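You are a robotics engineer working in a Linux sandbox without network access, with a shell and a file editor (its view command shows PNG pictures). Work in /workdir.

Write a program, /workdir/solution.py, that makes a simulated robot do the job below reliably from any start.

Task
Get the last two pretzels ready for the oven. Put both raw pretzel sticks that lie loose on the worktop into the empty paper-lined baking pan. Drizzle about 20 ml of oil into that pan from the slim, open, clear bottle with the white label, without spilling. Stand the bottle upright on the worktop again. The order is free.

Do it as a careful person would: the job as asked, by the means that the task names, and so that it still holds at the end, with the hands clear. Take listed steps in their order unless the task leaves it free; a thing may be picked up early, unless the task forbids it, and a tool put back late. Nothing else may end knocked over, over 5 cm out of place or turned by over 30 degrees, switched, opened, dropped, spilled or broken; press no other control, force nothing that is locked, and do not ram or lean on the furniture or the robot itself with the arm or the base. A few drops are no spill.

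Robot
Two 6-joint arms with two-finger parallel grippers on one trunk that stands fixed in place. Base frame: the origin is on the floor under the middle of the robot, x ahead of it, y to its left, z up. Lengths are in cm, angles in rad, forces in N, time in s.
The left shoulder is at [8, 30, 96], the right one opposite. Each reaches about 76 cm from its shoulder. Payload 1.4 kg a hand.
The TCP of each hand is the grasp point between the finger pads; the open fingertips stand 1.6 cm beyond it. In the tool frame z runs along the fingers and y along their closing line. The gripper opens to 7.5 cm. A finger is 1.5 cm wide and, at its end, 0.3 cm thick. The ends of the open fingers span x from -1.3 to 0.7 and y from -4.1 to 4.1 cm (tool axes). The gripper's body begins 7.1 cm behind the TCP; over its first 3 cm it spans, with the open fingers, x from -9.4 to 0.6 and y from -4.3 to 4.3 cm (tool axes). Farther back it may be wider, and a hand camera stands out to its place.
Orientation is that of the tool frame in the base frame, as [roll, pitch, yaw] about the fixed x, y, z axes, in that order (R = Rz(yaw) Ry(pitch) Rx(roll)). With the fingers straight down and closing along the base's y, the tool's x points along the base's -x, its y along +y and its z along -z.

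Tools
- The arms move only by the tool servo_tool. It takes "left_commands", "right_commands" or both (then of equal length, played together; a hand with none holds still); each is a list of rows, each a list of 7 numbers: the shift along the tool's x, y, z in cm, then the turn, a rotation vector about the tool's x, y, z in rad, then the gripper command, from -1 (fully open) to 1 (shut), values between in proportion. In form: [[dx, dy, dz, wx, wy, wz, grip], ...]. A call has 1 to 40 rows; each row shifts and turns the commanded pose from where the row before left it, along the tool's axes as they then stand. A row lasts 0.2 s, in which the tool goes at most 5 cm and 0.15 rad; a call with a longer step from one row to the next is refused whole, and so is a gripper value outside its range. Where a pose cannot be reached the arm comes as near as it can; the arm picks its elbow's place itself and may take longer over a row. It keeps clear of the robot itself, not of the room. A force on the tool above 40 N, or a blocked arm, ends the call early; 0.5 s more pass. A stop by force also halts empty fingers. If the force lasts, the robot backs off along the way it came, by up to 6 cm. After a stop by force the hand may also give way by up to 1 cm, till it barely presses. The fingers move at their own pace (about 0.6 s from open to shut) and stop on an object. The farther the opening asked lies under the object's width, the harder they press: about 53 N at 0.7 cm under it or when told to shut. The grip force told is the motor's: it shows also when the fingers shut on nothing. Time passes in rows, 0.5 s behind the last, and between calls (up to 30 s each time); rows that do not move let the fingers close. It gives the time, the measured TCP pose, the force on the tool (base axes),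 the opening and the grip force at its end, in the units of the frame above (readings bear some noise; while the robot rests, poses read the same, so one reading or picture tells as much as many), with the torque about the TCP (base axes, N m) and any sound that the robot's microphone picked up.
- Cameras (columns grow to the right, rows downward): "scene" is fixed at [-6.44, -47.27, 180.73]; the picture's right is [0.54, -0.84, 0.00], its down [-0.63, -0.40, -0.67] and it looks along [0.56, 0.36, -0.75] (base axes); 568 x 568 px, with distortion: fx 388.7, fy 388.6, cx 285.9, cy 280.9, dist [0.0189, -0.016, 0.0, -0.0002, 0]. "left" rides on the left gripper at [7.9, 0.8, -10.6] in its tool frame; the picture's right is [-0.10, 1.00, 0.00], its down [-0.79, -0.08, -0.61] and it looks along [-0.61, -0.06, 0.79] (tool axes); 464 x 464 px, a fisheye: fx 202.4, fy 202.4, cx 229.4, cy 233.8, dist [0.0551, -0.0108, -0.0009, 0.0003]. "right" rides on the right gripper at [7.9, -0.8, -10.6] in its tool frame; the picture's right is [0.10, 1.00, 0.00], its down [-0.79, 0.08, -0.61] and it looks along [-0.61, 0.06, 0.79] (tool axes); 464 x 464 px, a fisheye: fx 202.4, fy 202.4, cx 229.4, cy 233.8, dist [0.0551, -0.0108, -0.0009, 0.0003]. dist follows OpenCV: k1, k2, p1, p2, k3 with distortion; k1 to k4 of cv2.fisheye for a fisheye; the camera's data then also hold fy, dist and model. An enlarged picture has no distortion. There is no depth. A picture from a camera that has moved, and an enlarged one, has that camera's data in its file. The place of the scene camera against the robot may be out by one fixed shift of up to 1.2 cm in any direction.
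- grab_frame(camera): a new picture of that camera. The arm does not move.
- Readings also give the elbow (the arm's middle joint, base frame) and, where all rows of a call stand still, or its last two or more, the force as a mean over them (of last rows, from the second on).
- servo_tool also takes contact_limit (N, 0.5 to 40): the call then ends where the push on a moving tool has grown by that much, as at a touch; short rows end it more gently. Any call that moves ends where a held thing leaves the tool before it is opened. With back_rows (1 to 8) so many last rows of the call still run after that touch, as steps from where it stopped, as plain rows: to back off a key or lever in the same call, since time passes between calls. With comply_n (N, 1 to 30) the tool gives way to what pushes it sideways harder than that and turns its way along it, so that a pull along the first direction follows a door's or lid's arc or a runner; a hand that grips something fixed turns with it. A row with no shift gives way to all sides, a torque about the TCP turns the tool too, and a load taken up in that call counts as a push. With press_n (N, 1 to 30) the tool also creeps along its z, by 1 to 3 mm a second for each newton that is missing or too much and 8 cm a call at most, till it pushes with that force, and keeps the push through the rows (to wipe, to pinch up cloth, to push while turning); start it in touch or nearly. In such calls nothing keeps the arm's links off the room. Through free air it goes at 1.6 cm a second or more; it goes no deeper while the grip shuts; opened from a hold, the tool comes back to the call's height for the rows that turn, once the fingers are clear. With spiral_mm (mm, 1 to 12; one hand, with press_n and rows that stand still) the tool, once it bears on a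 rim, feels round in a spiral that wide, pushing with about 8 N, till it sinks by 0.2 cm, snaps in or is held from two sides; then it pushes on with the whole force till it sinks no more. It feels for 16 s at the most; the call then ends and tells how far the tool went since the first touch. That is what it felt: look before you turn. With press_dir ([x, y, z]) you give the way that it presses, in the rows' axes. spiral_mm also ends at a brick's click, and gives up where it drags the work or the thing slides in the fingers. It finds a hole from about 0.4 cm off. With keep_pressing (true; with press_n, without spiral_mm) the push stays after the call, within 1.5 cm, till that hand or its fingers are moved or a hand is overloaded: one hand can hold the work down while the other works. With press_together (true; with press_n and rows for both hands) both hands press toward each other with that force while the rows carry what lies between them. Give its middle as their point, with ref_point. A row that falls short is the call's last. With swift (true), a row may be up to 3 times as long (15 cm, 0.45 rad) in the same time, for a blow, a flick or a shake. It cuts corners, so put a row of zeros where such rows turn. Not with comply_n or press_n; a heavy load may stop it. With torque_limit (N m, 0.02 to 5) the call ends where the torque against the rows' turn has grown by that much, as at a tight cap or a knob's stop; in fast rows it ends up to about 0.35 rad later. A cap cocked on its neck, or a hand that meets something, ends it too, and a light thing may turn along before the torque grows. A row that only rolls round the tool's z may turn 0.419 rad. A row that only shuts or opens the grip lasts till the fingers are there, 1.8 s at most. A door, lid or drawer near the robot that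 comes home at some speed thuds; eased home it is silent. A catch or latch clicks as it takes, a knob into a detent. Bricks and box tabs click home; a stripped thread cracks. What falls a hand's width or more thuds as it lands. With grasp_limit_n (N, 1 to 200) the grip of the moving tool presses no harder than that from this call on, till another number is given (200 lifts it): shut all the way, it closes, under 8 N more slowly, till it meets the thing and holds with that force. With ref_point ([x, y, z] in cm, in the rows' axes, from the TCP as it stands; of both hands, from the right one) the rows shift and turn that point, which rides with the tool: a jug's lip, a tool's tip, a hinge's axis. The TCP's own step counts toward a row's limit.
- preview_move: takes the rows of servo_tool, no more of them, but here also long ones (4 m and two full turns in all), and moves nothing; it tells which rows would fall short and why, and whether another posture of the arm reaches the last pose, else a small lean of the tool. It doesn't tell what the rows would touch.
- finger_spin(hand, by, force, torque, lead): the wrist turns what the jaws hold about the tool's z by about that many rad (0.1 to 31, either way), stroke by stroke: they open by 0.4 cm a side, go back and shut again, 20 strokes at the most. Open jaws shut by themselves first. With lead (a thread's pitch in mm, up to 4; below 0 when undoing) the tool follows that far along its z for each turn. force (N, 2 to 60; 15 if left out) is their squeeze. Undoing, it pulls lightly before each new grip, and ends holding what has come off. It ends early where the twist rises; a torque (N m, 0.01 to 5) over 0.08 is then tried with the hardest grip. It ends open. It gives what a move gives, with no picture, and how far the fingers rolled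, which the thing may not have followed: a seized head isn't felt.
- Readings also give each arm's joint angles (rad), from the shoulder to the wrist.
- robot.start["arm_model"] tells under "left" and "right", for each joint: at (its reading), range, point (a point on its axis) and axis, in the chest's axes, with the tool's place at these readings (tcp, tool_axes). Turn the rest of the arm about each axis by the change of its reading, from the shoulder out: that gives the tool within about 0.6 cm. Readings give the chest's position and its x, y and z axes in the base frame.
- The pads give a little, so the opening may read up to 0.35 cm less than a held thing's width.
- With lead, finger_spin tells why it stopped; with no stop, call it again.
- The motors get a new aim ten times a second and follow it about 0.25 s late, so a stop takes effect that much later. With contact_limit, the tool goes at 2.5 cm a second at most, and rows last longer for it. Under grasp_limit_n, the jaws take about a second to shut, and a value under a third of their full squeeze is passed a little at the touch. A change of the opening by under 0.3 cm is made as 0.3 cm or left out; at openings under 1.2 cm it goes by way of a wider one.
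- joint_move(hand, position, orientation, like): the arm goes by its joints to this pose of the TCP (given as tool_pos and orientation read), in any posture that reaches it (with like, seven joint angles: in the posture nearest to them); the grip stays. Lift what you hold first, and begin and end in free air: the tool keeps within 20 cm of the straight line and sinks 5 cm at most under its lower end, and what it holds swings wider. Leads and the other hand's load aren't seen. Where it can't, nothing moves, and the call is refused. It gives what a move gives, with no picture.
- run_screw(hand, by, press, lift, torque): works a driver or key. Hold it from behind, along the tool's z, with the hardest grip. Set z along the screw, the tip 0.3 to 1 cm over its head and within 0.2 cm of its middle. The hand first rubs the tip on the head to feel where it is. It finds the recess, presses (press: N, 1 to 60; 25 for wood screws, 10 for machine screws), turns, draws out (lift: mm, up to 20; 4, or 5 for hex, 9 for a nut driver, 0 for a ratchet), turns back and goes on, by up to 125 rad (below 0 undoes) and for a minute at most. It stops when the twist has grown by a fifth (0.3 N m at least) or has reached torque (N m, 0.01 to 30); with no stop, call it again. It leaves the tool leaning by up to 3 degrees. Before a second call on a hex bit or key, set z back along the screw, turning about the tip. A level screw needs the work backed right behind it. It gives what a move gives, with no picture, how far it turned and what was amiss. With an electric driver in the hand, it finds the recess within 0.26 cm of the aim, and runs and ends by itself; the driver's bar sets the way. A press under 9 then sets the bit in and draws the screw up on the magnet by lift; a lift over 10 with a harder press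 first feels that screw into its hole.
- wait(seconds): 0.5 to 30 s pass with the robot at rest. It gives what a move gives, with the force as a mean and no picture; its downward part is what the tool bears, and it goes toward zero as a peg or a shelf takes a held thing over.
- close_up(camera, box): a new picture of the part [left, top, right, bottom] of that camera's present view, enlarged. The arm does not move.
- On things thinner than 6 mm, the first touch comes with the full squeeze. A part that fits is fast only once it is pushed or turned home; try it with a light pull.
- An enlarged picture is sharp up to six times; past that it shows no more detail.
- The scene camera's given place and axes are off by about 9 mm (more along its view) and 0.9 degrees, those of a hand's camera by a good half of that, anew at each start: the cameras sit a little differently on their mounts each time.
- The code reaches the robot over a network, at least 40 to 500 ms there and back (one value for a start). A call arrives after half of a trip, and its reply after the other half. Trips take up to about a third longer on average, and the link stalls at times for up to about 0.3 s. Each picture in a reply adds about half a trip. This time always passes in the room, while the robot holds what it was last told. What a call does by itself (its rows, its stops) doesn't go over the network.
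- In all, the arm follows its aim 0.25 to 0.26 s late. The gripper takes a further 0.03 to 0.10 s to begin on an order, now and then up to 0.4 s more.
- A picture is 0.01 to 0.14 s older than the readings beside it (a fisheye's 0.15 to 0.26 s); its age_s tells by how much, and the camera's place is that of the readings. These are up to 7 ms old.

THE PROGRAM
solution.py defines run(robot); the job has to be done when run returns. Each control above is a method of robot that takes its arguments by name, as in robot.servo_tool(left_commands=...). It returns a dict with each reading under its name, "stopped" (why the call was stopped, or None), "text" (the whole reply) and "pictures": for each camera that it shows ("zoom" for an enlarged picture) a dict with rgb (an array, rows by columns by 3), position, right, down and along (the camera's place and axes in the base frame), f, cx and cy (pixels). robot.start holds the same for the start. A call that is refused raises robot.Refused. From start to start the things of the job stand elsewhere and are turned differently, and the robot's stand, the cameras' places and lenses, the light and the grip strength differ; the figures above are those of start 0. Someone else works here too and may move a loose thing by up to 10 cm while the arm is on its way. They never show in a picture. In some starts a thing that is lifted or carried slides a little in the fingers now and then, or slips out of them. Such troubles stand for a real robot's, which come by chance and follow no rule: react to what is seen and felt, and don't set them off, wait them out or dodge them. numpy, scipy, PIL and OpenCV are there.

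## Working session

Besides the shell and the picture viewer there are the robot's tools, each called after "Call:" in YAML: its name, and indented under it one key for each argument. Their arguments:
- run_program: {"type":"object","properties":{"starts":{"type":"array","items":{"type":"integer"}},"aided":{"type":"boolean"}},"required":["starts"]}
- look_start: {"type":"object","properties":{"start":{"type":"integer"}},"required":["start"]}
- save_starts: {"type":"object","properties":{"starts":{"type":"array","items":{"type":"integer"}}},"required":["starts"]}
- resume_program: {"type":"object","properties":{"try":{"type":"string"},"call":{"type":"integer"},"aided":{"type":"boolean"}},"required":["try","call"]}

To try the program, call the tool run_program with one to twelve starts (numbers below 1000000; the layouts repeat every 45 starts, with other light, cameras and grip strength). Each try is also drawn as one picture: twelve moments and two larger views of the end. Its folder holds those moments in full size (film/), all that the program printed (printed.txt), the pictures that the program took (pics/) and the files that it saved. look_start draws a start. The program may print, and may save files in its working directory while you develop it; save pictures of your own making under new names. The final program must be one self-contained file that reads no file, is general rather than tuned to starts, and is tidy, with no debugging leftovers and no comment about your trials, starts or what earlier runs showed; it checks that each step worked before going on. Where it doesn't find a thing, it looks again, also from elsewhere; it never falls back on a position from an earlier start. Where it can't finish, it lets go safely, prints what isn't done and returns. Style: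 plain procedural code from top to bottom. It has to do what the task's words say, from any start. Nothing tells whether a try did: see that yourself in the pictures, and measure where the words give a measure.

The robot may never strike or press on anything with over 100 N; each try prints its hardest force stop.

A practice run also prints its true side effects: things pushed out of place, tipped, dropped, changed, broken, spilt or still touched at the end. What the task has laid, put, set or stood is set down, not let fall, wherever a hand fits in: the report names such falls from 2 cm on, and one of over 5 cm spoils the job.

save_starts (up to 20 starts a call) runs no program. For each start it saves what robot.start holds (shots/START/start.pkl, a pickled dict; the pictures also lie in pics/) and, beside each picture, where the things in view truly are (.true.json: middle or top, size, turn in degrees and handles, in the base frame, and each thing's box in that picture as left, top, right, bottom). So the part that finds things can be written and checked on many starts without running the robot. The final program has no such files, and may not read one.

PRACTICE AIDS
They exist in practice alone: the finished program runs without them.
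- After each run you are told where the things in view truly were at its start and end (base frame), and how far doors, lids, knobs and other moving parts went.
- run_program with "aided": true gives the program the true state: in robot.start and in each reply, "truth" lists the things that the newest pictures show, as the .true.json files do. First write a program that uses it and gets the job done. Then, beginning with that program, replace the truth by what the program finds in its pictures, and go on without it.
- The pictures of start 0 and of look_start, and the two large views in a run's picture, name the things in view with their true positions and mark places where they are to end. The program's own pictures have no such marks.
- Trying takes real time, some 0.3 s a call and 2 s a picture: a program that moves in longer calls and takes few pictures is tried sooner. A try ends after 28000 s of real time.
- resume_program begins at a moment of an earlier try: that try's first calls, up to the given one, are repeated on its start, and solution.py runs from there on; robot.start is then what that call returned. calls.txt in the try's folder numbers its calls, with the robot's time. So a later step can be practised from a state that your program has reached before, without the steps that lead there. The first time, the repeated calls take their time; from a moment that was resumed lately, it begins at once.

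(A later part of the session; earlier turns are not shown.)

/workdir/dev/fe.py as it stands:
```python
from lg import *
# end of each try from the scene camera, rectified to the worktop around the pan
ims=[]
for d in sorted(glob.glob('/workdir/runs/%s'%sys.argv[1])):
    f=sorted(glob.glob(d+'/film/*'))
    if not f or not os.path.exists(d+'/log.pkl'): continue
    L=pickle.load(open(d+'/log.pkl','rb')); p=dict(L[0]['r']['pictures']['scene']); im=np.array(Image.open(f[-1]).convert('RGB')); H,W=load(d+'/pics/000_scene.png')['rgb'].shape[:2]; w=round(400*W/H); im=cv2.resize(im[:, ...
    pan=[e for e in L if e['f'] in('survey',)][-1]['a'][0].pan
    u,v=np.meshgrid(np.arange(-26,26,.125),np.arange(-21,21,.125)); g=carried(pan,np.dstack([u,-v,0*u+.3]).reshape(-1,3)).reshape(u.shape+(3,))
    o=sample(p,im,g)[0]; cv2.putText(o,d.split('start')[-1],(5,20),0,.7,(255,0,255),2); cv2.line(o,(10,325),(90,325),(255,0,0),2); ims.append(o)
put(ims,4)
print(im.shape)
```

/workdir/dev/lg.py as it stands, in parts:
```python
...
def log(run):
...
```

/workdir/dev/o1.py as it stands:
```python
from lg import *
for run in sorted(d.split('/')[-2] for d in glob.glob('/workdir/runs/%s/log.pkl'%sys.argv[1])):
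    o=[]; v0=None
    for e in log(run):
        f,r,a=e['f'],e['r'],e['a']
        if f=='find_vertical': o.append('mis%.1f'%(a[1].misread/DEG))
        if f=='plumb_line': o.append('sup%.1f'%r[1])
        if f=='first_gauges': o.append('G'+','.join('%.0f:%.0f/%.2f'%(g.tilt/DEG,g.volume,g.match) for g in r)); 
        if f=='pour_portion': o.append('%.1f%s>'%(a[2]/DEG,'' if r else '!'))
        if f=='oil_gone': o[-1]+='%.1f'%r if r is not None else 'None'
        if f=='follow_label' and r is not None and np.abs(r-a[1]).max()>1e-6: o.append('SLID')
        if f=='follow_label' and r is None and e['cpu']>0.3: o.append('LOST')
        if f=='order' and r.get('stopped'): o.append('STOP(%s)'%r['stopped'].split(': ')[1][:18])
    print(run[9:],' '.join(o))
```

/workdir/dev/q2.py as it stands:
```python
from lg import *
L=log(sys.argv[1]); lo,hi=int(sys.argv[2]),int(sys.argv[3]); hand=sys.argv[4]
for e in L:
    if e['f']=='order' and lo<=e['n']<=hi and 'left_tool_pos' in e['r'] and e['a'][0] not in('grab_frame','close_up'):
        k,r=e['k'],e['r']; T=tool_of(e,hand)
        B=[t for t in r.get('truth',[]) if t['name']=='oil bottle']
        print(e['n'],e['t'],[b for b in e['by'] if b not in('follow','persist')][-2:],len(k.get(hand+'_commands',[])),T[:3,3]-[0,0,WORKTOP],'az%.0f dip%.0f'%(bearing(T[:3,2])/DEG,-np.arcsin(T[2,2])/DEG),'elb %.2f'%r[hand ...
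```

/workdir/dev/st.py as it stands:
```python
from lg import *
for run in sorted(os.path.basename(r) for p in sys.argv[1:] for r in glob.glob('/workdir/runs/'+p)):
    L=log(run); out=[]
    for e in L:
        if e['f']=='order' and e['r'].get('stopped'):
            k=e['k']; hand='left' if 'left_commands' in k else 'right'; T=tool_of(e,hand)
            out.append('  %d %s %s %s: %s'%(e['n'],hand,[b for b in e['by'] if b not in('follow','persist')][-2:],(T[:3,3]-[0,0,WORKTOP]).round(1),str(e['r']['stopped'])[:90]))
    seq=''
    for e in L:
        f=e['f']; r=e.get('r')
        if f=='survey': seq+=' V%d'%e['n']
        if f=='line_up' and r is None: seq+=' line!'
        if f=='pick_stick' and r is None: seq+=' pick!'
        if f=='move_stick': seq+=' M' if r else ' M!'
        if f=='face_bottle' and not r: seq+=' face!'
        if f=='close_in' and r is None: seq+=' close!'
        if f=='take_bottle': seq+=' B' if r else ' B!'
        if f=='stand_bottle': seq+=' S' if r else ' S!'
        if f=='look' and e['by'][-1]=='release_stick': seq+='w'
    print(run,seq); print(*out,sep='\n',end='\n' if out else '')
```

Call:
run_program:
  starts: [141,199,209,219,180,187,182,190,192,201,204,223]
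  aided: true

```text
start 141: the program ran to its end; ended at 315 s after 168 calls; force stops 0; side effects: none; picture: runs/032_start141/film.png
truly, at the start (base frame, cm): pretzel stick middle [49.2, 15.9, 92.8]; baking pan middle [61.0, -13.0, 92.7], turned -90.0 degrees; pretzel stick middle [58.7, 13.7, 92.9]; oil bottle middle [44.9, -33.0, 102.1], turned -19.0 degrees; worktop top [74.0, -64.0, 91.8], turned -90.0 degrees; parchment sheet middle [61.6, -12.4, 92.7], its own corners [[41.3, 0.9, 94.0], [41.5, -25.8, 93.9], [81.7, -25.9, 94.0], [81.7, 0.9, 94.6]], 99% lying open; gap cover strip middle [65.1, 30.2, 91.2], turned -90.0 degrees; cutlery drawer middle [62.5, -42.2, 77.0], slid to 0.0 (shut 0.0, open 40.0); oil bottle cap middle [57.0, -55.0, 92.5], turned -90.0 degrees; utensil drawer middle [62.4, 5.6, 77.0], slid to 0.0 (shut 0.0, open 40.0)
truly, at the end (base frame, cm): pretzel stick middle [61.5, -18.8, 93.5]; baking pan middle [61.0, -13.0, 92.7], turned -90.0 degrees; pretzel stick middle [57.6, -5.0, 93.4]; oil bottle middle [46.3, -32.9, 102.1], turned -18.0 degrees; worktop top [74.0, -64.0, 91.8], turned -90.0 degrees
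truly, parts that move: cutlery drawer slides from 0 (shut) to 400 (open) mm: 0 at the start, 0 to 0 on the way, 0 at the end; utensil drawer slides from 0 (shut) to 400 (open) mm: 0 at the start, 0 to 0 on the way, 0 at the end; corn starch box flap turns from 0 (shut) to 170 (open) degrees: 100 at the start, 100 to 100 on the way, 100 at the end; baking soda box flap turns from 0 (shut) to 170 (open) degrees: 84 at the start, 84 to 84 on the way, 84 at the end
Sticks laid in the pan: 2. Oil poured: 19.0 ml.
real 2885 s

start 199: the program ran to its end; ended at 347 s after 208 calls; force stops 0; side effects: none; picture: runs/032_start199/film.png
truly, at the start (base frame, cm): pretzel stick middle [30.6, 46.0, 92.8]; baking pan middle [58.8, 29.7, 92.7], turned -56.0 degrees; pretzel stick middle [38.9, 51.2, 92.9]; oil bottle middle [72.1, 0.4, 102.1], turned -33.0 degrees; worktop top [104.7, 7.1, 91.8], turned -45.0 degrees; gap cover strip middle [31.7, 67.4, 91.2], turned -45.0 degrees; utensil drawer middle [47.2, 48.1, 77.0], slid to 0.0 (shut 0.0, open 40.0); parchment sheet middle [59.0, 30.5, 92.7], its own corners [[34.7, 30.2, 93.9], [49.9, 8.2, 94.0], [83.1, 30.5, 94.0], [68.4, 52.8, 94.5]], 100% lying open
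truly, at the end (base frame, cm): pretzel stick middle [65.1, 32.7, 93.4]; baking pan middle [58.8, 29.7, 92.7], turned -56.0 degrees; pretzel stick middle [55.8, 25.5, 93.4]; oil bottle middle [73.2, 0.8, 102.1], turned -36.0 degrees; worktop top [104.7, 7.1, 91.8], turned -45.0 degrees; parchment sheet middle [58.7, 30.0, 92.7], its own corners [[34.4, 29.8, 94.2], [49.5, 7.7, 94.2], [82.9, 30.0, 93.8], [68.1, 52.3, 94.3]], 100% lying open
truly, parts that move: utensil drawer slides from 0 (shut) to 400 (open) mm: 0 at the start, 0 to 0 on the way, 0 at the end; hood light switch turns from -10 (shut) to 10 (open) degrees: 10 at the start, 10 to 10 on the way, 10 at the end; baking soda box flap turns from 0 (shut) to 170 (open) degrees: 84 at the start, 84 to 84 on the way, 84 at the end; corn starch box flap turns from 0 (shut) to 170 (open) degrees: 100 at the start, 100 to 100 on the way, 100 at the end; cutlery drawer slides from 0 (shut) to 400 (open) mm: 0 at the start, 0 to 0 on the way, 0 at the end; right front burner knob turns from 0 (shut) to 290 (open) degrees: 0 at the start, 0 to 0 on the way, 0 at the end
Sticks laid in the pan: 2. Oil poured: 19.1 ml.
real 2901 s

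start 209: the program ran to its end; ended at 260 s after 174 calls; force stops 0; side effects: none; picture: runs/032_start209/film.png
truly, at the start (base frame, cm): pretzel stick middle [49.2, 15.9, 92.8]; baking pan middle [61.0, -13.0, 92.7], turned -90.0 degrees; pretzel stick middle [58.7, 13.7, 92.9]; oil bottle middle [49.2, -35.0, 102.1], turned -23.0 degrees; worktop top [74.0, -64.0, 91.8], turned -90.0 degrees; gap cover strip middle [65.1, 30.2, 91.2], turned -90.0 degrees; parchment sheet middle [61.6, -12.4, 92.7], its own corners [[41.3, 0.9, 94.0], [41.5, -25.8, 93.9], [81.7, -25.9, 94.0], [81.7, 0.9, 94.6]], 99% lying open; cutlery drawer middle [62.5, -42.2, 77.0], slid to 0.0 (shut 0.0, open 40.0); oil bottle cap middle [57.0, -55.0, 92.5], turned -90.0 degrees; utensil drawer middle [62.4, 5.6, 77.0], slid to 0.0 (shut 0.0, open 40.0)
truly, at the end (base frame, cm): pretzel stick middle [61.0, -19.3, 93.5]; baking pan middle [61.0, -13.0, 92.7], turned -90.0 degrees; pretzel stick middle [57.3, -2.9, 93.7]; oil bottle middle [50.3, -35.1, 102.1], turned -23.0 degrees; worktop top [74.0, -64.0, 91.8], turned -90.0 degrees
truly, parts that move: cutlery drawer slides from 0 (shut) to 400 (open) mm: 0 at the start, 0 to 0 on the way, 0 at the end; utensil drawer slides from 0 (shut) to 400 (open) mm: 0 at the start, 0 to 0 on the way, 0 at the end; corn starch box flap turns from 0 (shut) to 170 (open) degrees: 100 at the start, 100 to 100 on the way, 100 at the end; baking soda box flap turns from 0 (shut) to 170 (open) degrees: 84 at the start, 84 to 84 on the way, 84 at the end; right front burner knob turns from 0 (shut) to 290 (open) degrees: 0 at the start, 0 to 0 on the way, 0 at the end
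Sticks laid in the pan: 2. Oil poured: 19.5 ml.
real 2616 s

start 219: the program ran to its end; ended at 284 s after 178 calls; force stops 0; side effects: none; picture: runs/032_start219/film.png
truly, at the start (base frame, cm): pretzel stick middle [49.2, 10.9, 92.8]; baking pan middle [57.1, -19.3, 92.7], turned -72.0 degrees; pretzel stick middle [58.7, 8.7, 92.9]; oil bottle middle [47.6, -52.8, 102.1], turned 150.0 degrees; parchment sheet middle [57.5, -18.6, 92.7], its own corners [[34.0, -12.2, 94.0], [42.6, -37.5, 93.9], [80.7, -25.1, 94.0], [72.5, 0.4, 94.6]], 100% lying open; gap cover strip middle [65.1, 25.2, 91.2], turned -90.0 degrees; oil bottle cap middle [57.0, -60.0, 92.5], turned -90.0 degrees; cutlery drawer middle [62.5, -47.2, 77.0], slid to 0.0 (shut 0.0, open 40.0); utensil drawer middle [62.4, 0.6, 77.0], slid to 0.0 (shut 0.0, open 40.0)
truly, at the end (base frame, cm): pretzel stick middle [61.7, -15.4, 93.4]; baking pan middle [57.1, -19.3, 92.7], turned -72.0 degrees; pretzel stick middle [61.9, -28.7, 93.4]; oil bottle middle [48.7, -53.7, 102.1], turned 150.0 degrees; parchment sheet middle [59.1, -17.8, 92.8], its own corners [[36.0, -11.7, 94.2], [43.9, -36.8, 92.2], [81.3, -24.9, 95.6], [73.8, 0.8, 96.1]], 98% lying open
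truly, parts that move: cutlery drawer slides from 0 (shut) to 400 (open) mm: 0 at the start, 0 to 0 on the way, 0 at the end; utensil drawer slides from 0 (shut) to 400 (open) mm: 0 at the start, 0 to 0 on the way, 0 at the end; corn starch box flap turns from 0 (shut) to 170 (open) degrees: 100 at the start, 100 to 100 on the way, 100 at the end; baking soda box flap turns from 0 (shut) to 170 (open) degrees: 84 at the start, 84 to 84 on the way, 84 at the end
Sticks laid in the pan: 2. Oil poured: 19.4 ml.
real 2948 s

start 180: the program ran to its end; ended at 364 s after 189 calls; force stops 0; side effects: none; picture: runs/032_start180/film.png
truly, at the start (base frame, cm): pretzel stick middle [49.2, 5.9, 92.8]; baking pan middle [58.0, -24.7, 92.7], turned 0.0 degrees; pretzel stick middle [58.7, 3.7, 92.9]; oil bottle middle [56.6, -57.0, 102.1], turned 109.0 degrees; parchment sheet middle [57.4, -24.1, 92.7], its own corners [[44.1, -44.4, 94.0], [70.9, -44.1, 93.9], [70.8, -4.0, 94.0], [44.0, -4.0, 94.6]], 99% lying open; gap cover strip middle [65.1, 20.2, 91.2], turned -90.0 degrees; cutlery drawer middle [62.5, -52.2, 77.0], slid to 0.0 (shut 0.0, open 40.0); utensil drawer middle [62.4, -4.4, 77.0], slid to 0.0 (shut 0.0, open 40.0); oil bottle cap middle [57.0, -65.0, 92.5], turned -90.0 degrees; oven door middle [39.9, 59.6, 57.2], turned to -0.0 degrees (shut 0.0, open 88.0)
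truly, at the end (base frame, cm): pretzel stick middle [57.0, -33.0, 93.3]; baking pan middle [58.0, -24.7, 92.7], turned 0.0 degrees; pretzel stick middle [57.4, -19.1, 93.4]; oil bottle middle [57.7, -57.5, 102.1], turned 102.0 degrees; worktop top [74.0, -74.0, 91.8], turned -90.0 degrees; parchment sheet middle [55.2, -23.3, 93.0], its own corners [[43.2, -44.1, 95.2], [69.1, -43.2, 92.5], [67.9, -3.2, 94.7], [41.1, -3.5, 95.0]], 96% lying open
truly, parts that move: cutlery drawer slides from 0 (shut) to 400 (open) mm: 0 at the start, 0 to 0 on the way, 0 at the end; utensil drawer slides from 0 (shut) to 400 (open) mm: 0 at the start, 0 to 0 on the way, 0 at the end; oven door turns from 0 (shut) to 88 (open) degrees: -0 at the start, -0 to -0 on the way, -0 at the end; corn starch box flap turns from 0 (shut) to 170 (open) degrees: 100 at the start, 100 to 100 on the way, 100 at the end; baking soda box flap turns from 0 (shut) to 170 (open) degrees: 84 at the start, 84 to 84 on the way, 84 at the end; right front burner knob turns from 0 (shut) to 290 (open) degrees: 0 at the start, 0 to 0 on the way, 0 at the end
Sticks laid in the pan: 2. Oil poured: 19.1 ml.
real 3212 s

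start 187: the program ran to its end; ended at 315 s after 177 calls; force stops 0; side effects: none; picture: runs/032_start187/film.png
truly, at the start (base frame, cm): pretzel stick middle [49.2, 5.9, 92.8]; baking pan middle [59.2, -28.2, 92.7], turned -91.0 degrees; pretzel stick middle [58.7, 3.7, 92.9]; oil bottle middle [50.8, -56.9, 102.1], turned -54.0 degrees; worktop top [74.0, -74.0, 91.8], turned -90.0 degrees; parchment sheet middle [59.8, -27.7, 92.7], its own corners [[39.7, -13.9, 93.9], [39.5, -40.6, 94.0], [79.5, -41.5, 94.0], [80.3, -14.8, 94.6]], 100% lying open; gap cover strip middle [65.1, 20.2, 91.2], turned -90.0 degrees; cutlery drawer middle [62.5, -52.2, 77.0], slid to 0.0 (shut 0.0, open 40.0); oil bottle cap middle [57.0, -65.0, 92.5], turned -90.0 degrees; oven door middle [39.9, 59.6, 57.2], turned to -0.0 degrees (shut 0.0, open 88.0)
truly, at the end (base frame, cm): pretzel stick middle [63.7, -25.3, 93.4]; baking pan middle [59.2, -28.2, 92.7], turned -91.0 degrees; pretzel stick middle [62.6, -35.3, 93.4]; oil bottle middle [52.2, -57.2, 102.1], turned -56.0 degrees; worktop top [74.0, -74.0, 91.8], turned -90.0 degrees; parchment sheet middle [61.0, -27.5, 92.7], its own corners [[40.7, -14.2, 93.8], [40.6, -40.8, 92.4], [80.5, -41.1, 94.9], [81.1, -14.3, 95.3]], 99% lying open
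truly, parts that move: cutlery drawer slides from 0 (shut) to 400 (open) mm: 0 at the start, 0 to 0 on the way, 0 at the end; oven door turns from 0 (shut) to 88 (open) degrees: -0 at the start, -0 to -0 on the way, -0 at the end; utensil drawer slides from 0 (shut) to 400 (open) mm: 0 at the start, 0 to 0 on the way, 0 at the end; corn starch box flap turns from 0 (shut) to 170 (open) degrees: 100 at the start, 100 to 100 on the way, 100 at the end; baking soda box flap turns from 0 (shut) to 170 (open) degrees: 84 at the start, 84 to 84 on the way, 84 at the end
Sticks laid in the pan: 2. Oil poured: 19.5 ml.
real 2895 s

start 182: the program ran to its end; ended at 214 s after 139 calls; force stops 0; side effects: none; picture: runs/032_start182/film.png
truly, at the start (base frame, cm): pretzel stick middle [39.2, 25.9, 92.8]; baking pan middle [46.7, -5.0, 92.7], turned -97.0 degrees; pretzel stick middle [48.7, 23.7, 92.9]; oil bottle middle [48.8, -36.7, 102.1], turned 169.0 degrees; worktop top [64.0, -54.0, 91.8], turned -90.0 degrees; oil bottle cap middle [47.0, -45.0, 92.5], turned -90.0 degrees; gap cover strip middle [55.1, 40.2, 91.2], turned -90.0 degrees; utensil drawer middle [52.4, 15.6, 77.0], slid to 0.0 (shut 0.0, open 40.0); pastry brush middle [60.0, -47.0, 92.4], turned -86.0 degrees; parchment sheet middle [47.4, -4.5, 92.7], its own corners [[28.8, 11.3, 93.9], [25.8, -15.3, 93.9], [65.6, -20.4, 94.0], [69.0, 6.2, 94.6]], 100% lying open; cutlery drawer middle [52.5, -32.2, 77.0], slid to 0.0 (shut 0.0, open 40.0)
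truly, at the end (base frame, cm): pretzel stick middle [40.2, -4.6, 93.3]; baking pan middle [46.7, -5.0, 92.7], turned -97.0 degrees; pretzel stick middle [54.6, -2.5, 93.4]; oil bottle middle [50.3, -36.9, 102.1], turned 169.0 degrees; worktop top [64.0, -54.0, 91.8], turned -90.0 degrees; oil bottle cap middle [47.0, -45.0, 92.5], turned -90.0 degrees; gap cover strip middle [55.1, 40.2, 91.2], turned -90.0 degrees; parchment sheet middle [47.6, -5.0, 92.7], its own corners [[29.3, 11.1, 93.8], [25.9, -15.5, 93.8], [65.1, -21.0, 95.2], [69.0, 5.5, 95.0]], 99% lying open
truly, parts that move: utensil drawer slides from 0 (shut) to 400 (open) mm: 0 at the start, 0 to 0 on the way, 0 at the end; cutlery drawer slides from 0 (shut) to 400 (open) mm: 0 at the start, 0 to 0 on the way, 0 at the end; right front burner knob turns from 0 (shut) to 290 (open) degrees: 0 at the start, 0 to 0 on the way, 0 at the end; corn starch box flap turns from 0 (shut) to 170 (open) degrees: 100 at the start, 100 to 100 on the way, 100 at the end; baking soda box flap turns from 0 (shut) to 170 (open) degrees: 84 at the start, 84 to 84 on the way, 84 at the end
Sticks laid in the pan: 2. Oil poured: 19.8 ml.
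real 1630 s

start 190: the program ran to its end; ended at 278 s after 174 calls; force stops 0; side effects: none; picture: runs/032_start190/film.png
truly, at the start (base frame, cm): pretzel stick middle [44.2, 15.9, 92.8]; baking pan middle [56.0, -13.0, 92.7], turned -90.0 degrees; pretzel stick middle [53.7, 13.7, 92.9]; oil bottle middle [57.2, -37.8, 102.1], turned 81.0 degrees; worktop top [69.0, -64.0, 91.8], turned -90.0 degrees; oil bottle cap middle [52.0, -55.0, 92.5], turned -90.0 degrees; cutlery drawer middle [57.5, -42.2, 77.0], slid to 0.0 (shut 0.0, open 40.0); gap cover strip middle [60.1, 30.2, 91.2], turned -90.0 degrees; utensil drawer middle [57.4, 5.6, 77.0], slid to 0.0 (shut 0.0, open 40.0); parchment sheet middle [56.6, -12.4, 92.7], its own corners [[36.3, 0.9, 94.0], [36.5, -25.8, 93.9], [76.7, -25.9, 94.0], [76.7, 0.9, 94.6]], 99% lying open; pastry brush middle [65.0, -57.0, 92.4], turned -86.0 degrees; ramekin middle [71.0, -40.0, 94.1], turned -90.0 degrees
truly, at the end (base frame, cm): pretzel stick middle [61.0, -21.3, 93.6]; baking pan middle [56.0, -13.0, 92.7], turned -90.0 degrees; pretzel stick middle [50.4, -7.4, 93.5]; oil bottle middle [58.5, -37.9, 102.1], turned 81.0 degrees; worktop top [69.0, -64.0, 91.8], turned -90.0 degrees; gap cover strip middle [60.1, 30.2, 91.2], turned -90.0 degrees; oil bottle cap middle [52.0, -55.0, 92.5], turned -90.0 degrees; parchment sheet middle [57.0, -11.0, 93.0], its own corners [[35.9, -0.5, 94.5], [38.9, -27.1, 93.9], [78.7, -21.5, 94.3], [75.2, 5.0, 95.2]], 99% lying open
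truly, parts that move: cutlery drawer slides from 0 (shut) to 400 (open) mm: 0 at the start, 0 to 0 on the way, 0 at the end; utensil drawer slides from 0 (shut) to 400 (open) mm: 0 at the start, 0 to 0 on the way, 0 at the end; baking soda box flap turns from 0 (shut) to 170 (open) degrees: 84 at the start, 84 to 84 on the way, 84 at the end; corn starch box flap turns from 0 (shut) to 170 (open) degrees: 100 at the start, 100 to 100 on the way, 100 at the end
Sticks laid in the pan: 2. Oil poured: 19.5 ml.
real 2822 s

start 192: the program ran to its end; ended at 274 s after 173 calls; force stops 0; side effects: none; picture: runs/032_start192/film.png
truly, at the start (base frame, cm): pretzel stick middle [44.2, 20.9, 92.8]; baking pan middle [56.0, -8.0, 92.7], turned -90.0 degrees; pretzel stick middle [53.7, 18.7, 92.9]; oil bottle middle [56.5, -37.5, 102.1], turned -86.0 degrees; worktop top [69.0, -59.0, 91.8], turned -90.0 degrees; oil bottle cap middle [52.0, -50.0, 92.5], turned -90.0 degrees; cutlery drawer middle [57.5, -37.2, 77.0], slid to 0.0 (shut 0.0, open 40.0); gap cover strip middle [60.1, 35.2, 91.2], turned -90.0 degrees; utensil drawer middle [57.4, 10.6, 77.0], slid to 0.0 (shut 0.0, open 40.0); pastry brush middle [65.0, -52.0, 92.4], turned -86.0 degrees; parchment sheet middle [56.6, -7.4, 92.7], its own corners [[36.3, 5.9, 94.0], [36.5, -20.8, 93.9], [76.7, -20.9, 94.0], [76.7, 5.9, 94.6]], 99% lying open; ramekin middle [71.0, -35.0, 94.1], turned -90.0 degrees
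truly, at the end (base frame, cm): pretzel stick middle [59.9, -13.2, 93.3]; baking pan middle [56.0, -8.0, 92.7], turned -90.0 degrees; pretzel stick middle [47.3, -7.6, 93.4]; oil bottle middle [57.9, -37.7, 102.1], turned -85.0 degrees; worktop top [69.0, -59.0, 91.8], turned -90.0 degrees; oil bottle cap middle [52.0, -50.0, 92.5], turned -90.0 degrees; gap cover strip middle [60.1, 35.2, 91.2], turned -90.0 degrees; parchment sheet middle [55.6, -7.4, 92.7], its own corners [[35.7, 6.6, 93.8], [35.5, -20.2, 94.8], [75.4, -21.4, 93.8], [76.1, 5.4, 94.3]], 100% lying open
truly, parts that move: cutlery drawer slides from 0 (shut) to 400 (open) mm: 0 at the start, 0 to 0 on the way, 0 at the end; utensil drawer slides from 0 (shut) to 400 (open) mm: 0 at the start, 0 to 0 on the way, 0 at the end; corn starch box flap turns from 0 (shut) to 170 (open) degrees: 100 at the start, 100 to 100 on the way, 100 at the end; baking soda box flap turns from 0 (shut) to 170 (open) degrees: 84 at the start, 84 to 84 on the way, 84 at the end
Sticks laid in the pan: 2. Oil poured: 19.4 ml.
real 1807 s

start 201: the program ran to its end; ended at 436 s after 261 calls; force stops 0; side effects: none; picture: runs/032_start201/film.png
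truly, at the start (base frame, cm): pretzel stick middle [44.2, 10.9, 92.8]; baking pan middle [51.4, -18.8, 92.7], turned -102.0 degrees; pretzel stick middle [53.7, 8.7, 92.9]; oil bottle middle [50.6, -50.0, 102.1], turned 76.0 degrees; worktop top [69.0, -69.0, 91.8], turned -90.0 degrees; parchment sheet middle [52.1, -18.4, 92.7], its own corners [[35.0, -1.1, 94.0], [29.7, -27.3, 93.9], [69.0, -35.6, 94.0], [74.6, -9.5, 94.6]], 100% lying open; cutlery drawer middle [57.5, -47.2, 77.0], slid to 0.0 (shut 0.0, open 40.0); oil bottle cap middle [52.0, -60.0, 92.5], turned -90.0 degrees; ramekin middle [71.0, -45.0, 94.1], turned -90.0 degrees; gap cover strip middle [60.1, 25.2, 91.2], turned -90.0 degrees; pastry brush middle [65.0, -62.0, 92.4], turned -86.0 degrees
truly, at the end (base frame, cm): pretzel stick middle [54.8, -26.1, 93.6]; baking pan middle [51.4, -18.8, 92.7], turned -102.0 degrees; pretzel stick middle [48.0, -11.2, 93.4]; oil bottle middle [53.8, -51.0, 102.1], turned 84.0 degrees; worktop top [69.0, -69.0, 91.8], turned -90.0 degrees; parchment sheet middle [53.9, -17.3, 92.9], its own corners [[36.0, -1.6, 94.4], [31.7, -27.2, 92.2], [71.5, -33.7, 94.4], [76.2, -7.3, 94.8]], 100% lying open; gap cover strip middle [60.1, 25.2, 91.2], turned -90.0 degrees; hood light switch middle [53.6, 44.1, 151.4], turned to 10.0 degrees (shut -10.0, open 10.0)
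truly, parts that move: cutlery drawer slides from 0 (shut) to 400 (open) mm: 0 at the start, 0 to 0 on the way, 0 at the end; hood light switch turns from -10 (shut) to 10 (open) degrees: 10 at the start, 10 to 10 on the way, 10 at the end; utensil drawer slides from 0 (shut) to 400 (open) mm: 0 at the start, 0 to 0 on the way, 0 at the end; corn starch box flap turns from 0 (shut) to 170 (open) degrees: 100 at the start, 100 to 100 on the way, 100 at the end; baking soda box flap turns from 0 (shut) to 170 (open) degrees: 84 at the start, 84 to 84 on the way, 84 at the end
Sticks laid in the pan: 2. Oil poured: 19.6 ml.
real 3195 s

start 204: the program ran to its end; ended at 325 s after 178 calls; force stops 0; side effects: none; picture: runs/032_start204/film.png
truly, at the start (base frame, cm): pretzel stick middle [44.2, 10.9, 92.8]; baking pan middle [53.0, -15.7, 92.7], turned 97.0 degrees; pretzel stick middle [53.7, 8.7, 92.9]; oil bottle middle [47.3, -51.0, 102.1], turned 169.0 degrees; worktop top [69.0, -69.0, 91.8], turned -90.0 degrees; gap cover strip middle [60.1, 25.2, 91.2], turned -90.0 degrees; oil bottle cap middle [52.0, -60.0, 92.5], turned -90.0 degrees; cutlery drawer middle [57.5, -47.2, 77.0], slid to 0.0 (shut 0.0, open 40.0); parchment sheet middle [52.5, -16.4, 92.7], its own corners [[74.2, -27.1, 94.1], [70.7, -0.6, 93.9], [30.9, -5.5, 94.0], [34.1, -32.1, 94.6]], 100% lying open
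truly, at the end (base frame, cm): pretzel stick middle [57.6, -12.8, 93.3]; baking pan middle [53.0, -15.7, 92.7], turned 97.0 degrees; pretzel stick middle [43.9, -15.7, 93.5]; oil bottle middle [48.4, -51.9, 102.1], turned 168.0 degrees; worktop top [69.0, -69.0, 91.8], turned -90.0 degrees; parchment sheet middle [53.2, -15.9, 92.7], its own corners [[74.8, -27.0, 94.3], [71.4, -0.4, 94.3], [31.6, -4.8, 93.7], [34.7, -31.4, 94.4]], 100% lying open; gap cover strip middle [60.1, 25.2, 91.2], turned -90.0 degrees; hood light switch middle [53.6, 44.1, 151.4], turned to 10.0 degrees (shut -10.0, open 10.0)
truly, parts that move: cutlery drawer slides from 0 (shut) to 400 (open) mm: 0 at the start, 0 to 0 on the way, 0 at the end; hood light switch turns from -10 (shut) to 10 (open) degrees: 10 at the start, 10 to 10 on the way, 10 at the end; utensil drawer slides from 0 (shut) to 400 (open) mm: 0 at the start, 0 to 0 on the way, 0 at the end; corn starch box flap turns from 0 (shut) to 170 (open) degrees: 100 at the start, 100 to 100 on the way, 100 at the end; baking soda box flap turns from 0 (shut) to 170 (open) degrees: 84 at the start, 84 to 84 on the way, 84 at the end
Sticks laid in the pan: 2. Oil poured: 19.1 ml.
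real 2746 s

start 223: the program ran to its end; ended at 271 s after 169 calls; force stops 0; side effects: none; picture: runs/032_start223/film.png
truly, at the start (base frame, cm): pretzel stick middle [44.2, 10.9, 92.8]; baking pan middle [51.9, -22.9, 92.7], turned 87.0 degrees; pretzel stick middle [53.7, 8.7, 92.9]; oil bottle middle [43.3, -50.8, 102.1], turned -172.0 degrees; worktop top [69.0, -69.0, 91.8], turned -90.0 degrees; gap cover strip middle [60.1, 25.2, 91.2], turned -90.0 degrees; oil bottle cap middle [52.0, -60.0, 92.5], turned -90.0 degrees; parchment sheet middle [51.3, -23.4, 92.7], its own corners [[70.9, -37.8, 93.9], [71.9, -11.1, 94.0], [31.9, -9.0, 94.0], [30.5, -35.7, 94.6]], 100% lying open; cutlery drawer middle [57.5, -47.2, 77.0], slid to 0.0 (shut 0.0, open 40.0)
truly, at the end (base frame, cm): pretzel stick middle [58.1, -17.8, 93.3]; baking pan middle [51.9, -22.9, 92.7], turned 87.0 degrees; pretzel stick middle [41.7, -21.7, 93.4]; oil bottle middle [44.7, -51.6, 102.1], turned -166.0 degrees; parchment sheet middle [50.9, -24.3, 92.8], its own corners [[70.5, -38.7, 94.4], [71.6, -12.0, 93.8], [31.7, -9.8, 94.2], [30.0, -36.5, 94.7]], 99% lying open; gap cover strip middle [60.1, 25.2, 91.2], turned -90.0 degrees; hood light switch middle [53.6, 44.1, 151.4], turned to 10.0 degrees (shut -10.0, open 10.0)
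truly, parts that move: cutlery drawer slides from 0 (shut) to 400 (open) mm: 0 at the start, 0 to 0 on the way, 0 at the end; utensil drawer slides from 0 (shut) to 400 (open) mm: 0 at the start, 0 to 0 on the way, 0 at the end; baking soda box flap turns from 0 (shut) to 170 (open) degrees: 84 at the start, 84 to 84 on the way, 84 at the end; corn starch box flap turns from 0 (shut) to 170 (open) degrees: 100 at the start, 100 to 100 on the way, 100 at the end; hood light switch turns from -10 (shut) to 10 (open) degrees: 10 at the start, 10 to 10 on the way, 10 at the end
Sticks laid in the pan: 2. Oil poured: 19.4 ml.
real 2547 s
```

```bash
cd /workdir/dev; python3 st.py '032*' 2>&1 | cut -c1-200; python3 o1.py '032*' 2>&1 | cut -c1-330; python3 fe.py '032*' | tail -1
```

```text
032_start141  V5w M V35w M V65 V69 B S
032_start180  V5w M V37w M V69 V73 B S
032_start182  V5w M V35w M V65 V69 B S
032_start187  V5w M V37w M V67 V71 B S
032_start190  V5w M V35w M V65 V69 B S
032_start192  V5w M V37w M V69 V73 B S
032_start199  V5w M V37w M V69 V73 close! B! V86 close! B! V99 B S
032_start201  V5w M V37w M V67 V71 B S V110 B S! V145 B S
  133 right ['carry_bottle', 'glide'] [ 51.8 -50.5  19.8]: stopped in row 4 (right hand): the held thing left the tool; the commanded pose is now the
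032_start204  V5w M V35w M V65 V69 B S
032_start209  V5w M V35w M V66 V70 B S
032_start219  V5w M V35w M V66 V70 B S
  53 right ['put_down', 'glide'] [ 55.8 -27.9  17.2]: stopped in row 1 (right hand): the held thing left the tool; the commanded pose is now the
032_start223  V5 face!w M V38w M V69 V73 B S
  57 right ['move_stick', 'put_down'] [ 58.6 -16.1   5. ]: stopped in row 8 (right hand): the held thing left the tool; the commanded pose is now the
141 sup6.3 mis-5.9 G68:85/0.84,74:83/0.85,62:85/0.64,80:85/0.86 92.2>0.7 93.2>3.7 93.8>10.2 93.8>11.6 93.9>15.9 93.9>17.6 93.8>18.8 93.8>19.2
180 sup5.0 mis0.0 G68:95/0.86,74:94/0.88,62:95/0.84,80:95/0.87 91.6>0.4 92.8>3.7 93.3>9.9 93.4>13.0 93.3> SLID13.2 93.5>13.9 93.6>14.8 93.7>16.8 93.7>17.5 93.8>18.8 93.7> SLID18.4 93.7>19.1
182 sup4.3 mis2.4 G68:57/0.82,74:51/0.81,80:50/0.80 94.3>13.6 93.8>18.0 93.6>20.2
187 sup8.6 mis-1.8 G68:100/0.87,74:101/0.85,62:99/0.72,80:103/0.82 91.3>0.1 92.5>2.1 93.2>4.6 93.6>9.4 93.6>14.7 93.5>16.1 93.6>17.1 93.6>18.0 93.6>19.0 93.5>19.7 SLID
190 sup4.8 mis2.5 G68:77/0.66,74:78/0.75,62:77/0.73,80:78/0.71 92.6>-0.0 93.9>0.6 94.9>3.8 95.3>11.2 95.3>12.7 95.3>16.7 95.2>17.4 95.2> SLID18.1 95.3>18.7 95.3>19.6
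192 sup3.9 mis1.9 G68:78/0.71,74:72/0.72,62:82/0.65,80:70/0.65 92.7>8.3 92.8>10.8 92.9>11.8 93.0>14.0 93.1>16.2 93.1>17.6 93.1>18.8 93.1>19.7
199 sup5.4 mis-2.7 G68:86/0.90,74:82/0.87,62:85/0.88,80:83/0.82 92.2>1.2 93.3>5.6 93.6>6.7 93.9>12.9 93.8>14.4 93.9>15.2 94.0>17.1 93.9>17.9 94.0> SLID19.7
201 LOST LOST LOST LOST LOST STOP(the held thing lef) SLID sup4.1 mis0.6 G68:71/0.81,74:70/0.75,62:72/0.87,80:70/0.68 93.1>0.3 94.2>6.6 94.5>10.3 94.6>12.3 94.6>13.4 94.7> SLID14.5 94.8>16.5 94.8> SLID15.8 95.0>17.6 94.9>18.2 95.0>19.0 95.0>20.0
204 sup6.3 mis-2.8 G68:86/0.79,74:87/0.85,62:86/0.78,80:89/0.84 92.1>-0.1 93.3>-0.2 94.4>1.3 95.3>8.1 95.4>13.0 95.3>15.5 95.3>16.8 95.2>17.9 95.2>18.5 95.2>18.7
209 sup5.4 mis-2.6 G68:91/0.90,74:90/0.89,62:91/0.82,80:92/0.83 91.8>2.3 92.5>4.8 92.9>10.6 92.9>14.0 92.9>16.5 92.9>18.7 92.8> SLID18.8 92.8>19.7
219 STOP(the held thing lef) sup6.7 mis-1.1 G68:70/0.88,74:68/0.83,62:71/0.91,80:67/0.80 93.2>1.4 94.2>6.1 94.5>9.8 94.6>13.9 94.6>15.4 94.6>16.0 94.6>17.0 94.7>18.1 94.8>18.9 94.7>19.5
223 STOP(the held thing lef) sup5.4 mis-4.3 G68:108/0.83,74:110/0.89,80:111/0.85,62:108/0.52 90.9>-0.0 92.0> SLID0.4 93.0> SLID0.6 94.0>10.6 93.8> SLID10.7 94.1>15.1 94.0>18.5 93.8>19.8
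(568, 568, 3)
```

View /tmp/m.png

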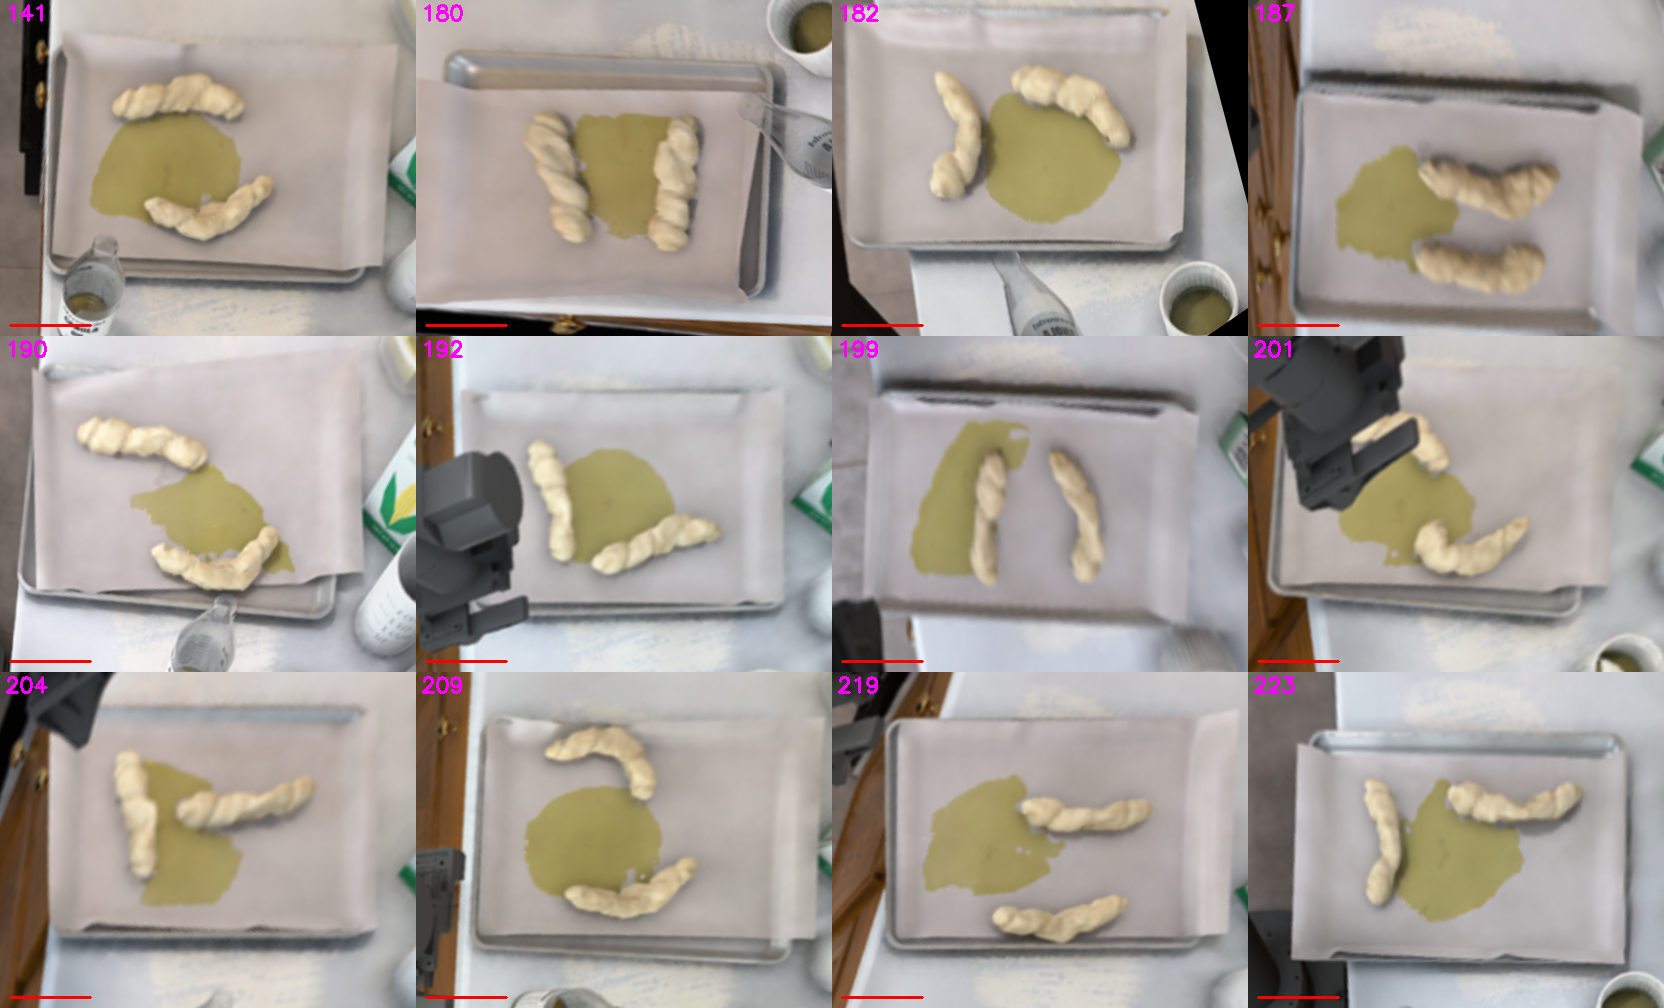

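```bash
cd /workdir/dev; python3 q2.py 032_start201 88 146 right 2>&1 | grep -v -E "close_in|back_away|travel" | cut -c1-200 | head -40; cat > w7.py <<'E'
from lg import *
for run in sorted(os.path.basename(r) for p in sys.argv[1:] for r in glob.glob('/workdir/runs/'+p)):
    L=log(run); o=''; hand=None
    for e in L:
        if e['f']=='order':
            k,r=e['k'],e['r']; by=[b for b in e['by'] if b not in('follow','persist')]
            if by[-1]=='pick_stick': hand='left' if 'left_commands' in k else 'right'; o+='\n   '+hand[0]; t0=e['t']
            if by[-1] in('pick_stick','ferry','put_down') or by[-2:] in(['put_down','glide'],['check_pan','look']) and hand and 'carry_stick' in by:
                rd=e['reading']; o+=' %s%.0fs o%.2f f%.1f%s |'%(by[-1][0],e['t']-t0,rd[hand+'_opening'],rd[hand+'_gripper_force'],'!!' if r.get('stopped') else '')
    print(run,o)
E
python3 w7.py '032*' '031_start164' '030_start97' '030_start91' | cut -c1-200
```

```text
89 149.9 ['take_bottle', 'set_opening'] 6 [ 50.5 -50.    8.8] az-26 dip19 elb 2.12 o6.11 f26 [-2.8, 1.6, -0.7] ([50.7, -49.8, 102.2], 0) 
92 152.4 ['carry_bottle', 'glide'] 3 [ 50.6 -49.9  12.5] az-26 dip21 elb 1.97 o6.18 f0 [-1.0, 0.7, -3.0] ([50.5, -49.7, 102.1], 0) 
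94 156.4 ['carry_bottle', 'glide'] 4 [ 50.4 -49.9  18.4] az-25 dip20 elb 1.79 o6.05 f26 [-0.9, 1.5, -5.1] ([50.4, -49.6, 108.1], 1) 
96 159.8 ['carry_bottle', 'glide'] 2 [ 50.5 -50.1  16.8] az-26 dip18 elb 1.89 o6.05 f27 [1.5, -0.4, 1.7] ([50.6, -49.8, 106.4], 3) 
98 163.3 ['carry_bottle', 'glide'] 2 [ 50.5 -50.1  14.5] az-26 dip18 elb 1.96 o6.05 f27 [-0.9, -0.1, 3.2] ([50.6, -49.9, 104.2], 3) 
100 170.7 ['stand_bottle', 'touch_down'] 22 [ 51.  -50.4  12.6] az-26 dip15 elb 2.06 o6.05 f27 [-0.3, 0.8, 2.9] ([51.2, -50.2, 102.3], 6) 
101 172.2 ['let_go', 'set_opening'] 1 [ 51.  -50.4  12.7] az-26 dip15 elb 2.06 o7.49 f0 [0.1, 0.0, 0.5] ([52.2, -50.6, 102.1], 0) 
128 209.6 ['take_bottle', 'set_opening'] 6 [ 51.7 -50.5   8.9] az-26 dip17 elb 2.10 o5.98 f27 [-4.0, 1.1, 0.0] ([52.1, -50.7, 102.2], 0) 
131 212.1 ['carry_bottle', 'glide'] 3 [ 51.7 -50.6  12.8] az-26 dip19 elb 1.95 o6.02 f29 [-0.4, 0.3, 0.6] ([52.2, -50.7, 102.6], 0) 
133 216.7 ['carry_bottle', 'glide'] 4 [ 51.8 -50.5  19.8] az-26 dip15 elb 1.78 o3.07 f11 [-1.2, 0.2, 0.0] ([52.5, -50.6, 102.2], 1) stopped in row 4 (right hand): the held thing left the tool;
134 217.8 ['let_go', 'set_opening'] 1 [ 51.8 -50.5  19.8] az-26 dip15 elb 1.78 o7.49 f0 [0.4, 0.7, 0.1] ([52.5, -50.4, 102.1], 0) 
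030_start91 
   l p0s o2.11 f2.7 | f2s o0.94 f0.1!! | f6s o0.94 f0.0 | l6s o0.94 f0.0 | l6s o0.94 f0.0 | l6s o0.94 f0.0 | p11s o0.94 f0.0 |
   l p0s o2.17 f3.3 | f4s o1.77 f2.0 | l4s o1.77 f2.0 | l4s o1.77 f2.0 | l4s o1.77 f2.0 | p9s o1.43 f3.0 |
   l p0s o2.23 f1.5 | f5s o1.48 f1.8 | l5s o1.48 f1.8 | p9s o1.48 f2.7 |
030_start97 
   r p0s o2.38 f2.8 | f7s o1.62 f1.7 | l7s o1.62 f1.7 | p12s o1.30 f3.4 |
   r p0s o2.38 f1.8 | f6s o1.62 f1.9 | l6s o1.62 f1.9 | p12s o0.78 f0.0 |
031_start164 
   r p0s o1.90 f2.6 | f6s o1.16 f3.3 | l6s o1.16 f3.3 | l6s o1.16 f3.3 | p12s o1.16 f2.1 |
   l p0s o2.45 f1.8 | f7s o1.36 f1.5 | l7s o1.36 f1.5 | p13s o0.92 f0.0 |
032_start141 
   r p0s o2.18 f1.3 | f7s o1.40 f2.2 | l7s o1.40 f2.2 | p12s o1.40 f1.8 |
   l p0s o2.18 f1.7 | f9s o1.44 f1.3 | l9s o1.44 f1.3 | p14s o1.09 f4.5 |
032_start180 
   r p0s o2.39 f2.0 | f7s o1.30 f4.1 | l7s o1.30 f4.1 | p12s o1.26 f1.6 |
   r p0s o1.91 f3.0 | f6s o1.20 f4.5 | l6s o1.20 f4.5 | p11s o1.15 f2.3 |
032_start182 
   l p0s o2.30 f1.6 | f6s o1.55 f2.0 | l6s o1.55 f2.0 | p10s o1.55 f1.3 |
   l p0s o2.74 f2.3 | f5s o1.98 f1.5 | l5s o1.98 f1.5 | p10s o1.62 f2.7 |
032_start187 
   r p0s o2.75 f1.5 | f7s o1.63 f1.6 | l7s o1.63 f1.6 | p12s o1.29 f3.1 |
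   r p0s o2.07 f2.1 | f7s o1.36 f3.1 | l7s o1.36 f3.1 | p12s o1.33 f2.7 |
032_start190 
   l p0s o2.02 f3.1 | f6s o1.27 f4.8 | l6s o1.27 f4.8 | p10s o1.25 f2.4 |
   r p0s o2.09 f1.6 | f7s o1.32 f1.7 | l7s o1.32 f1.7 | p11s o0.94 f4.4 |
032_start192 
   r p0s o2.28 f1.4 | f6s o1.33 f3.0 | l6s o1.33 f3.0 | p11s o1.29 f2.2 |
   l p0s o2.11 f3.3 | f4s o1.73 f1.5 | l4s o1.73 f1.5 | p8s o1.36 f2.9 |
032_start199 
   l p0s o2.11 f3.1 | f4s o1.70 f1.6 | l4s o1.70 f1.6 | p9s o1.37 f2.7 |
   l p0s o2.47 f1.7 | f5s o1.70 f1.9 | l5s o1.70 f1.9 | p10s o1.13 f8.6 |
032_start201 
   r p0s o2.40 f2.8 | f7s o1.18 f2.8 | l7s o1.18 f2.8 | p12s o1.18 f2.7 |
   l p0s o2.11 f2.5 | f6s o1.38 f3.6 | l6s o1.38 f3.6 | p10s o1.34 f2.2 |
032_start204 
   r p0s o2.14 f2.6 | f6s o1.40 f3.3 | l6s o1.40 f3.3 | p11s o1.38 f2.4 |
   l p0s o2.02 f3.2 | f4s o1.61 f1.8 | l4s o1.61 f1.8 | p9s o1.27 f3.1 |
032_start209 
   r p0s o2.17 f2.1 | f6s o1.42 f1.8 | l6s o1.42 f1.8 | p11s o1.35 f2.1 |
   l p0s o2.27 f1.8 | f9s o1.20 f3.4 | f9s o1.18 f3.1 | l9s o1.18 f3.1 | p13s o1.17 f2.6 |
032_start219 
   r p0s o2.38 f2.0 | f6s o1.63 f1.6 | l6s o1.63 f1.6 | p10s o1.29 f2.3 |
   r p0s o1.77 f1.8 | f6s o1.02 f1.5 | l6s o1.02 f1.5 | p11s o0.88 f1.9 |
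032_start223 
   l p0s o2.10 f2.1 | f5s o1.50 f2.2 | l5s o1.50 f2.2 | p9s o1.50 f1.7 |
   r p0s o2.40 f2.1 | f7s o1.50 f2.0 | l7s o1.50 f2.0 | p11s o1.08 f4.9!! |
```

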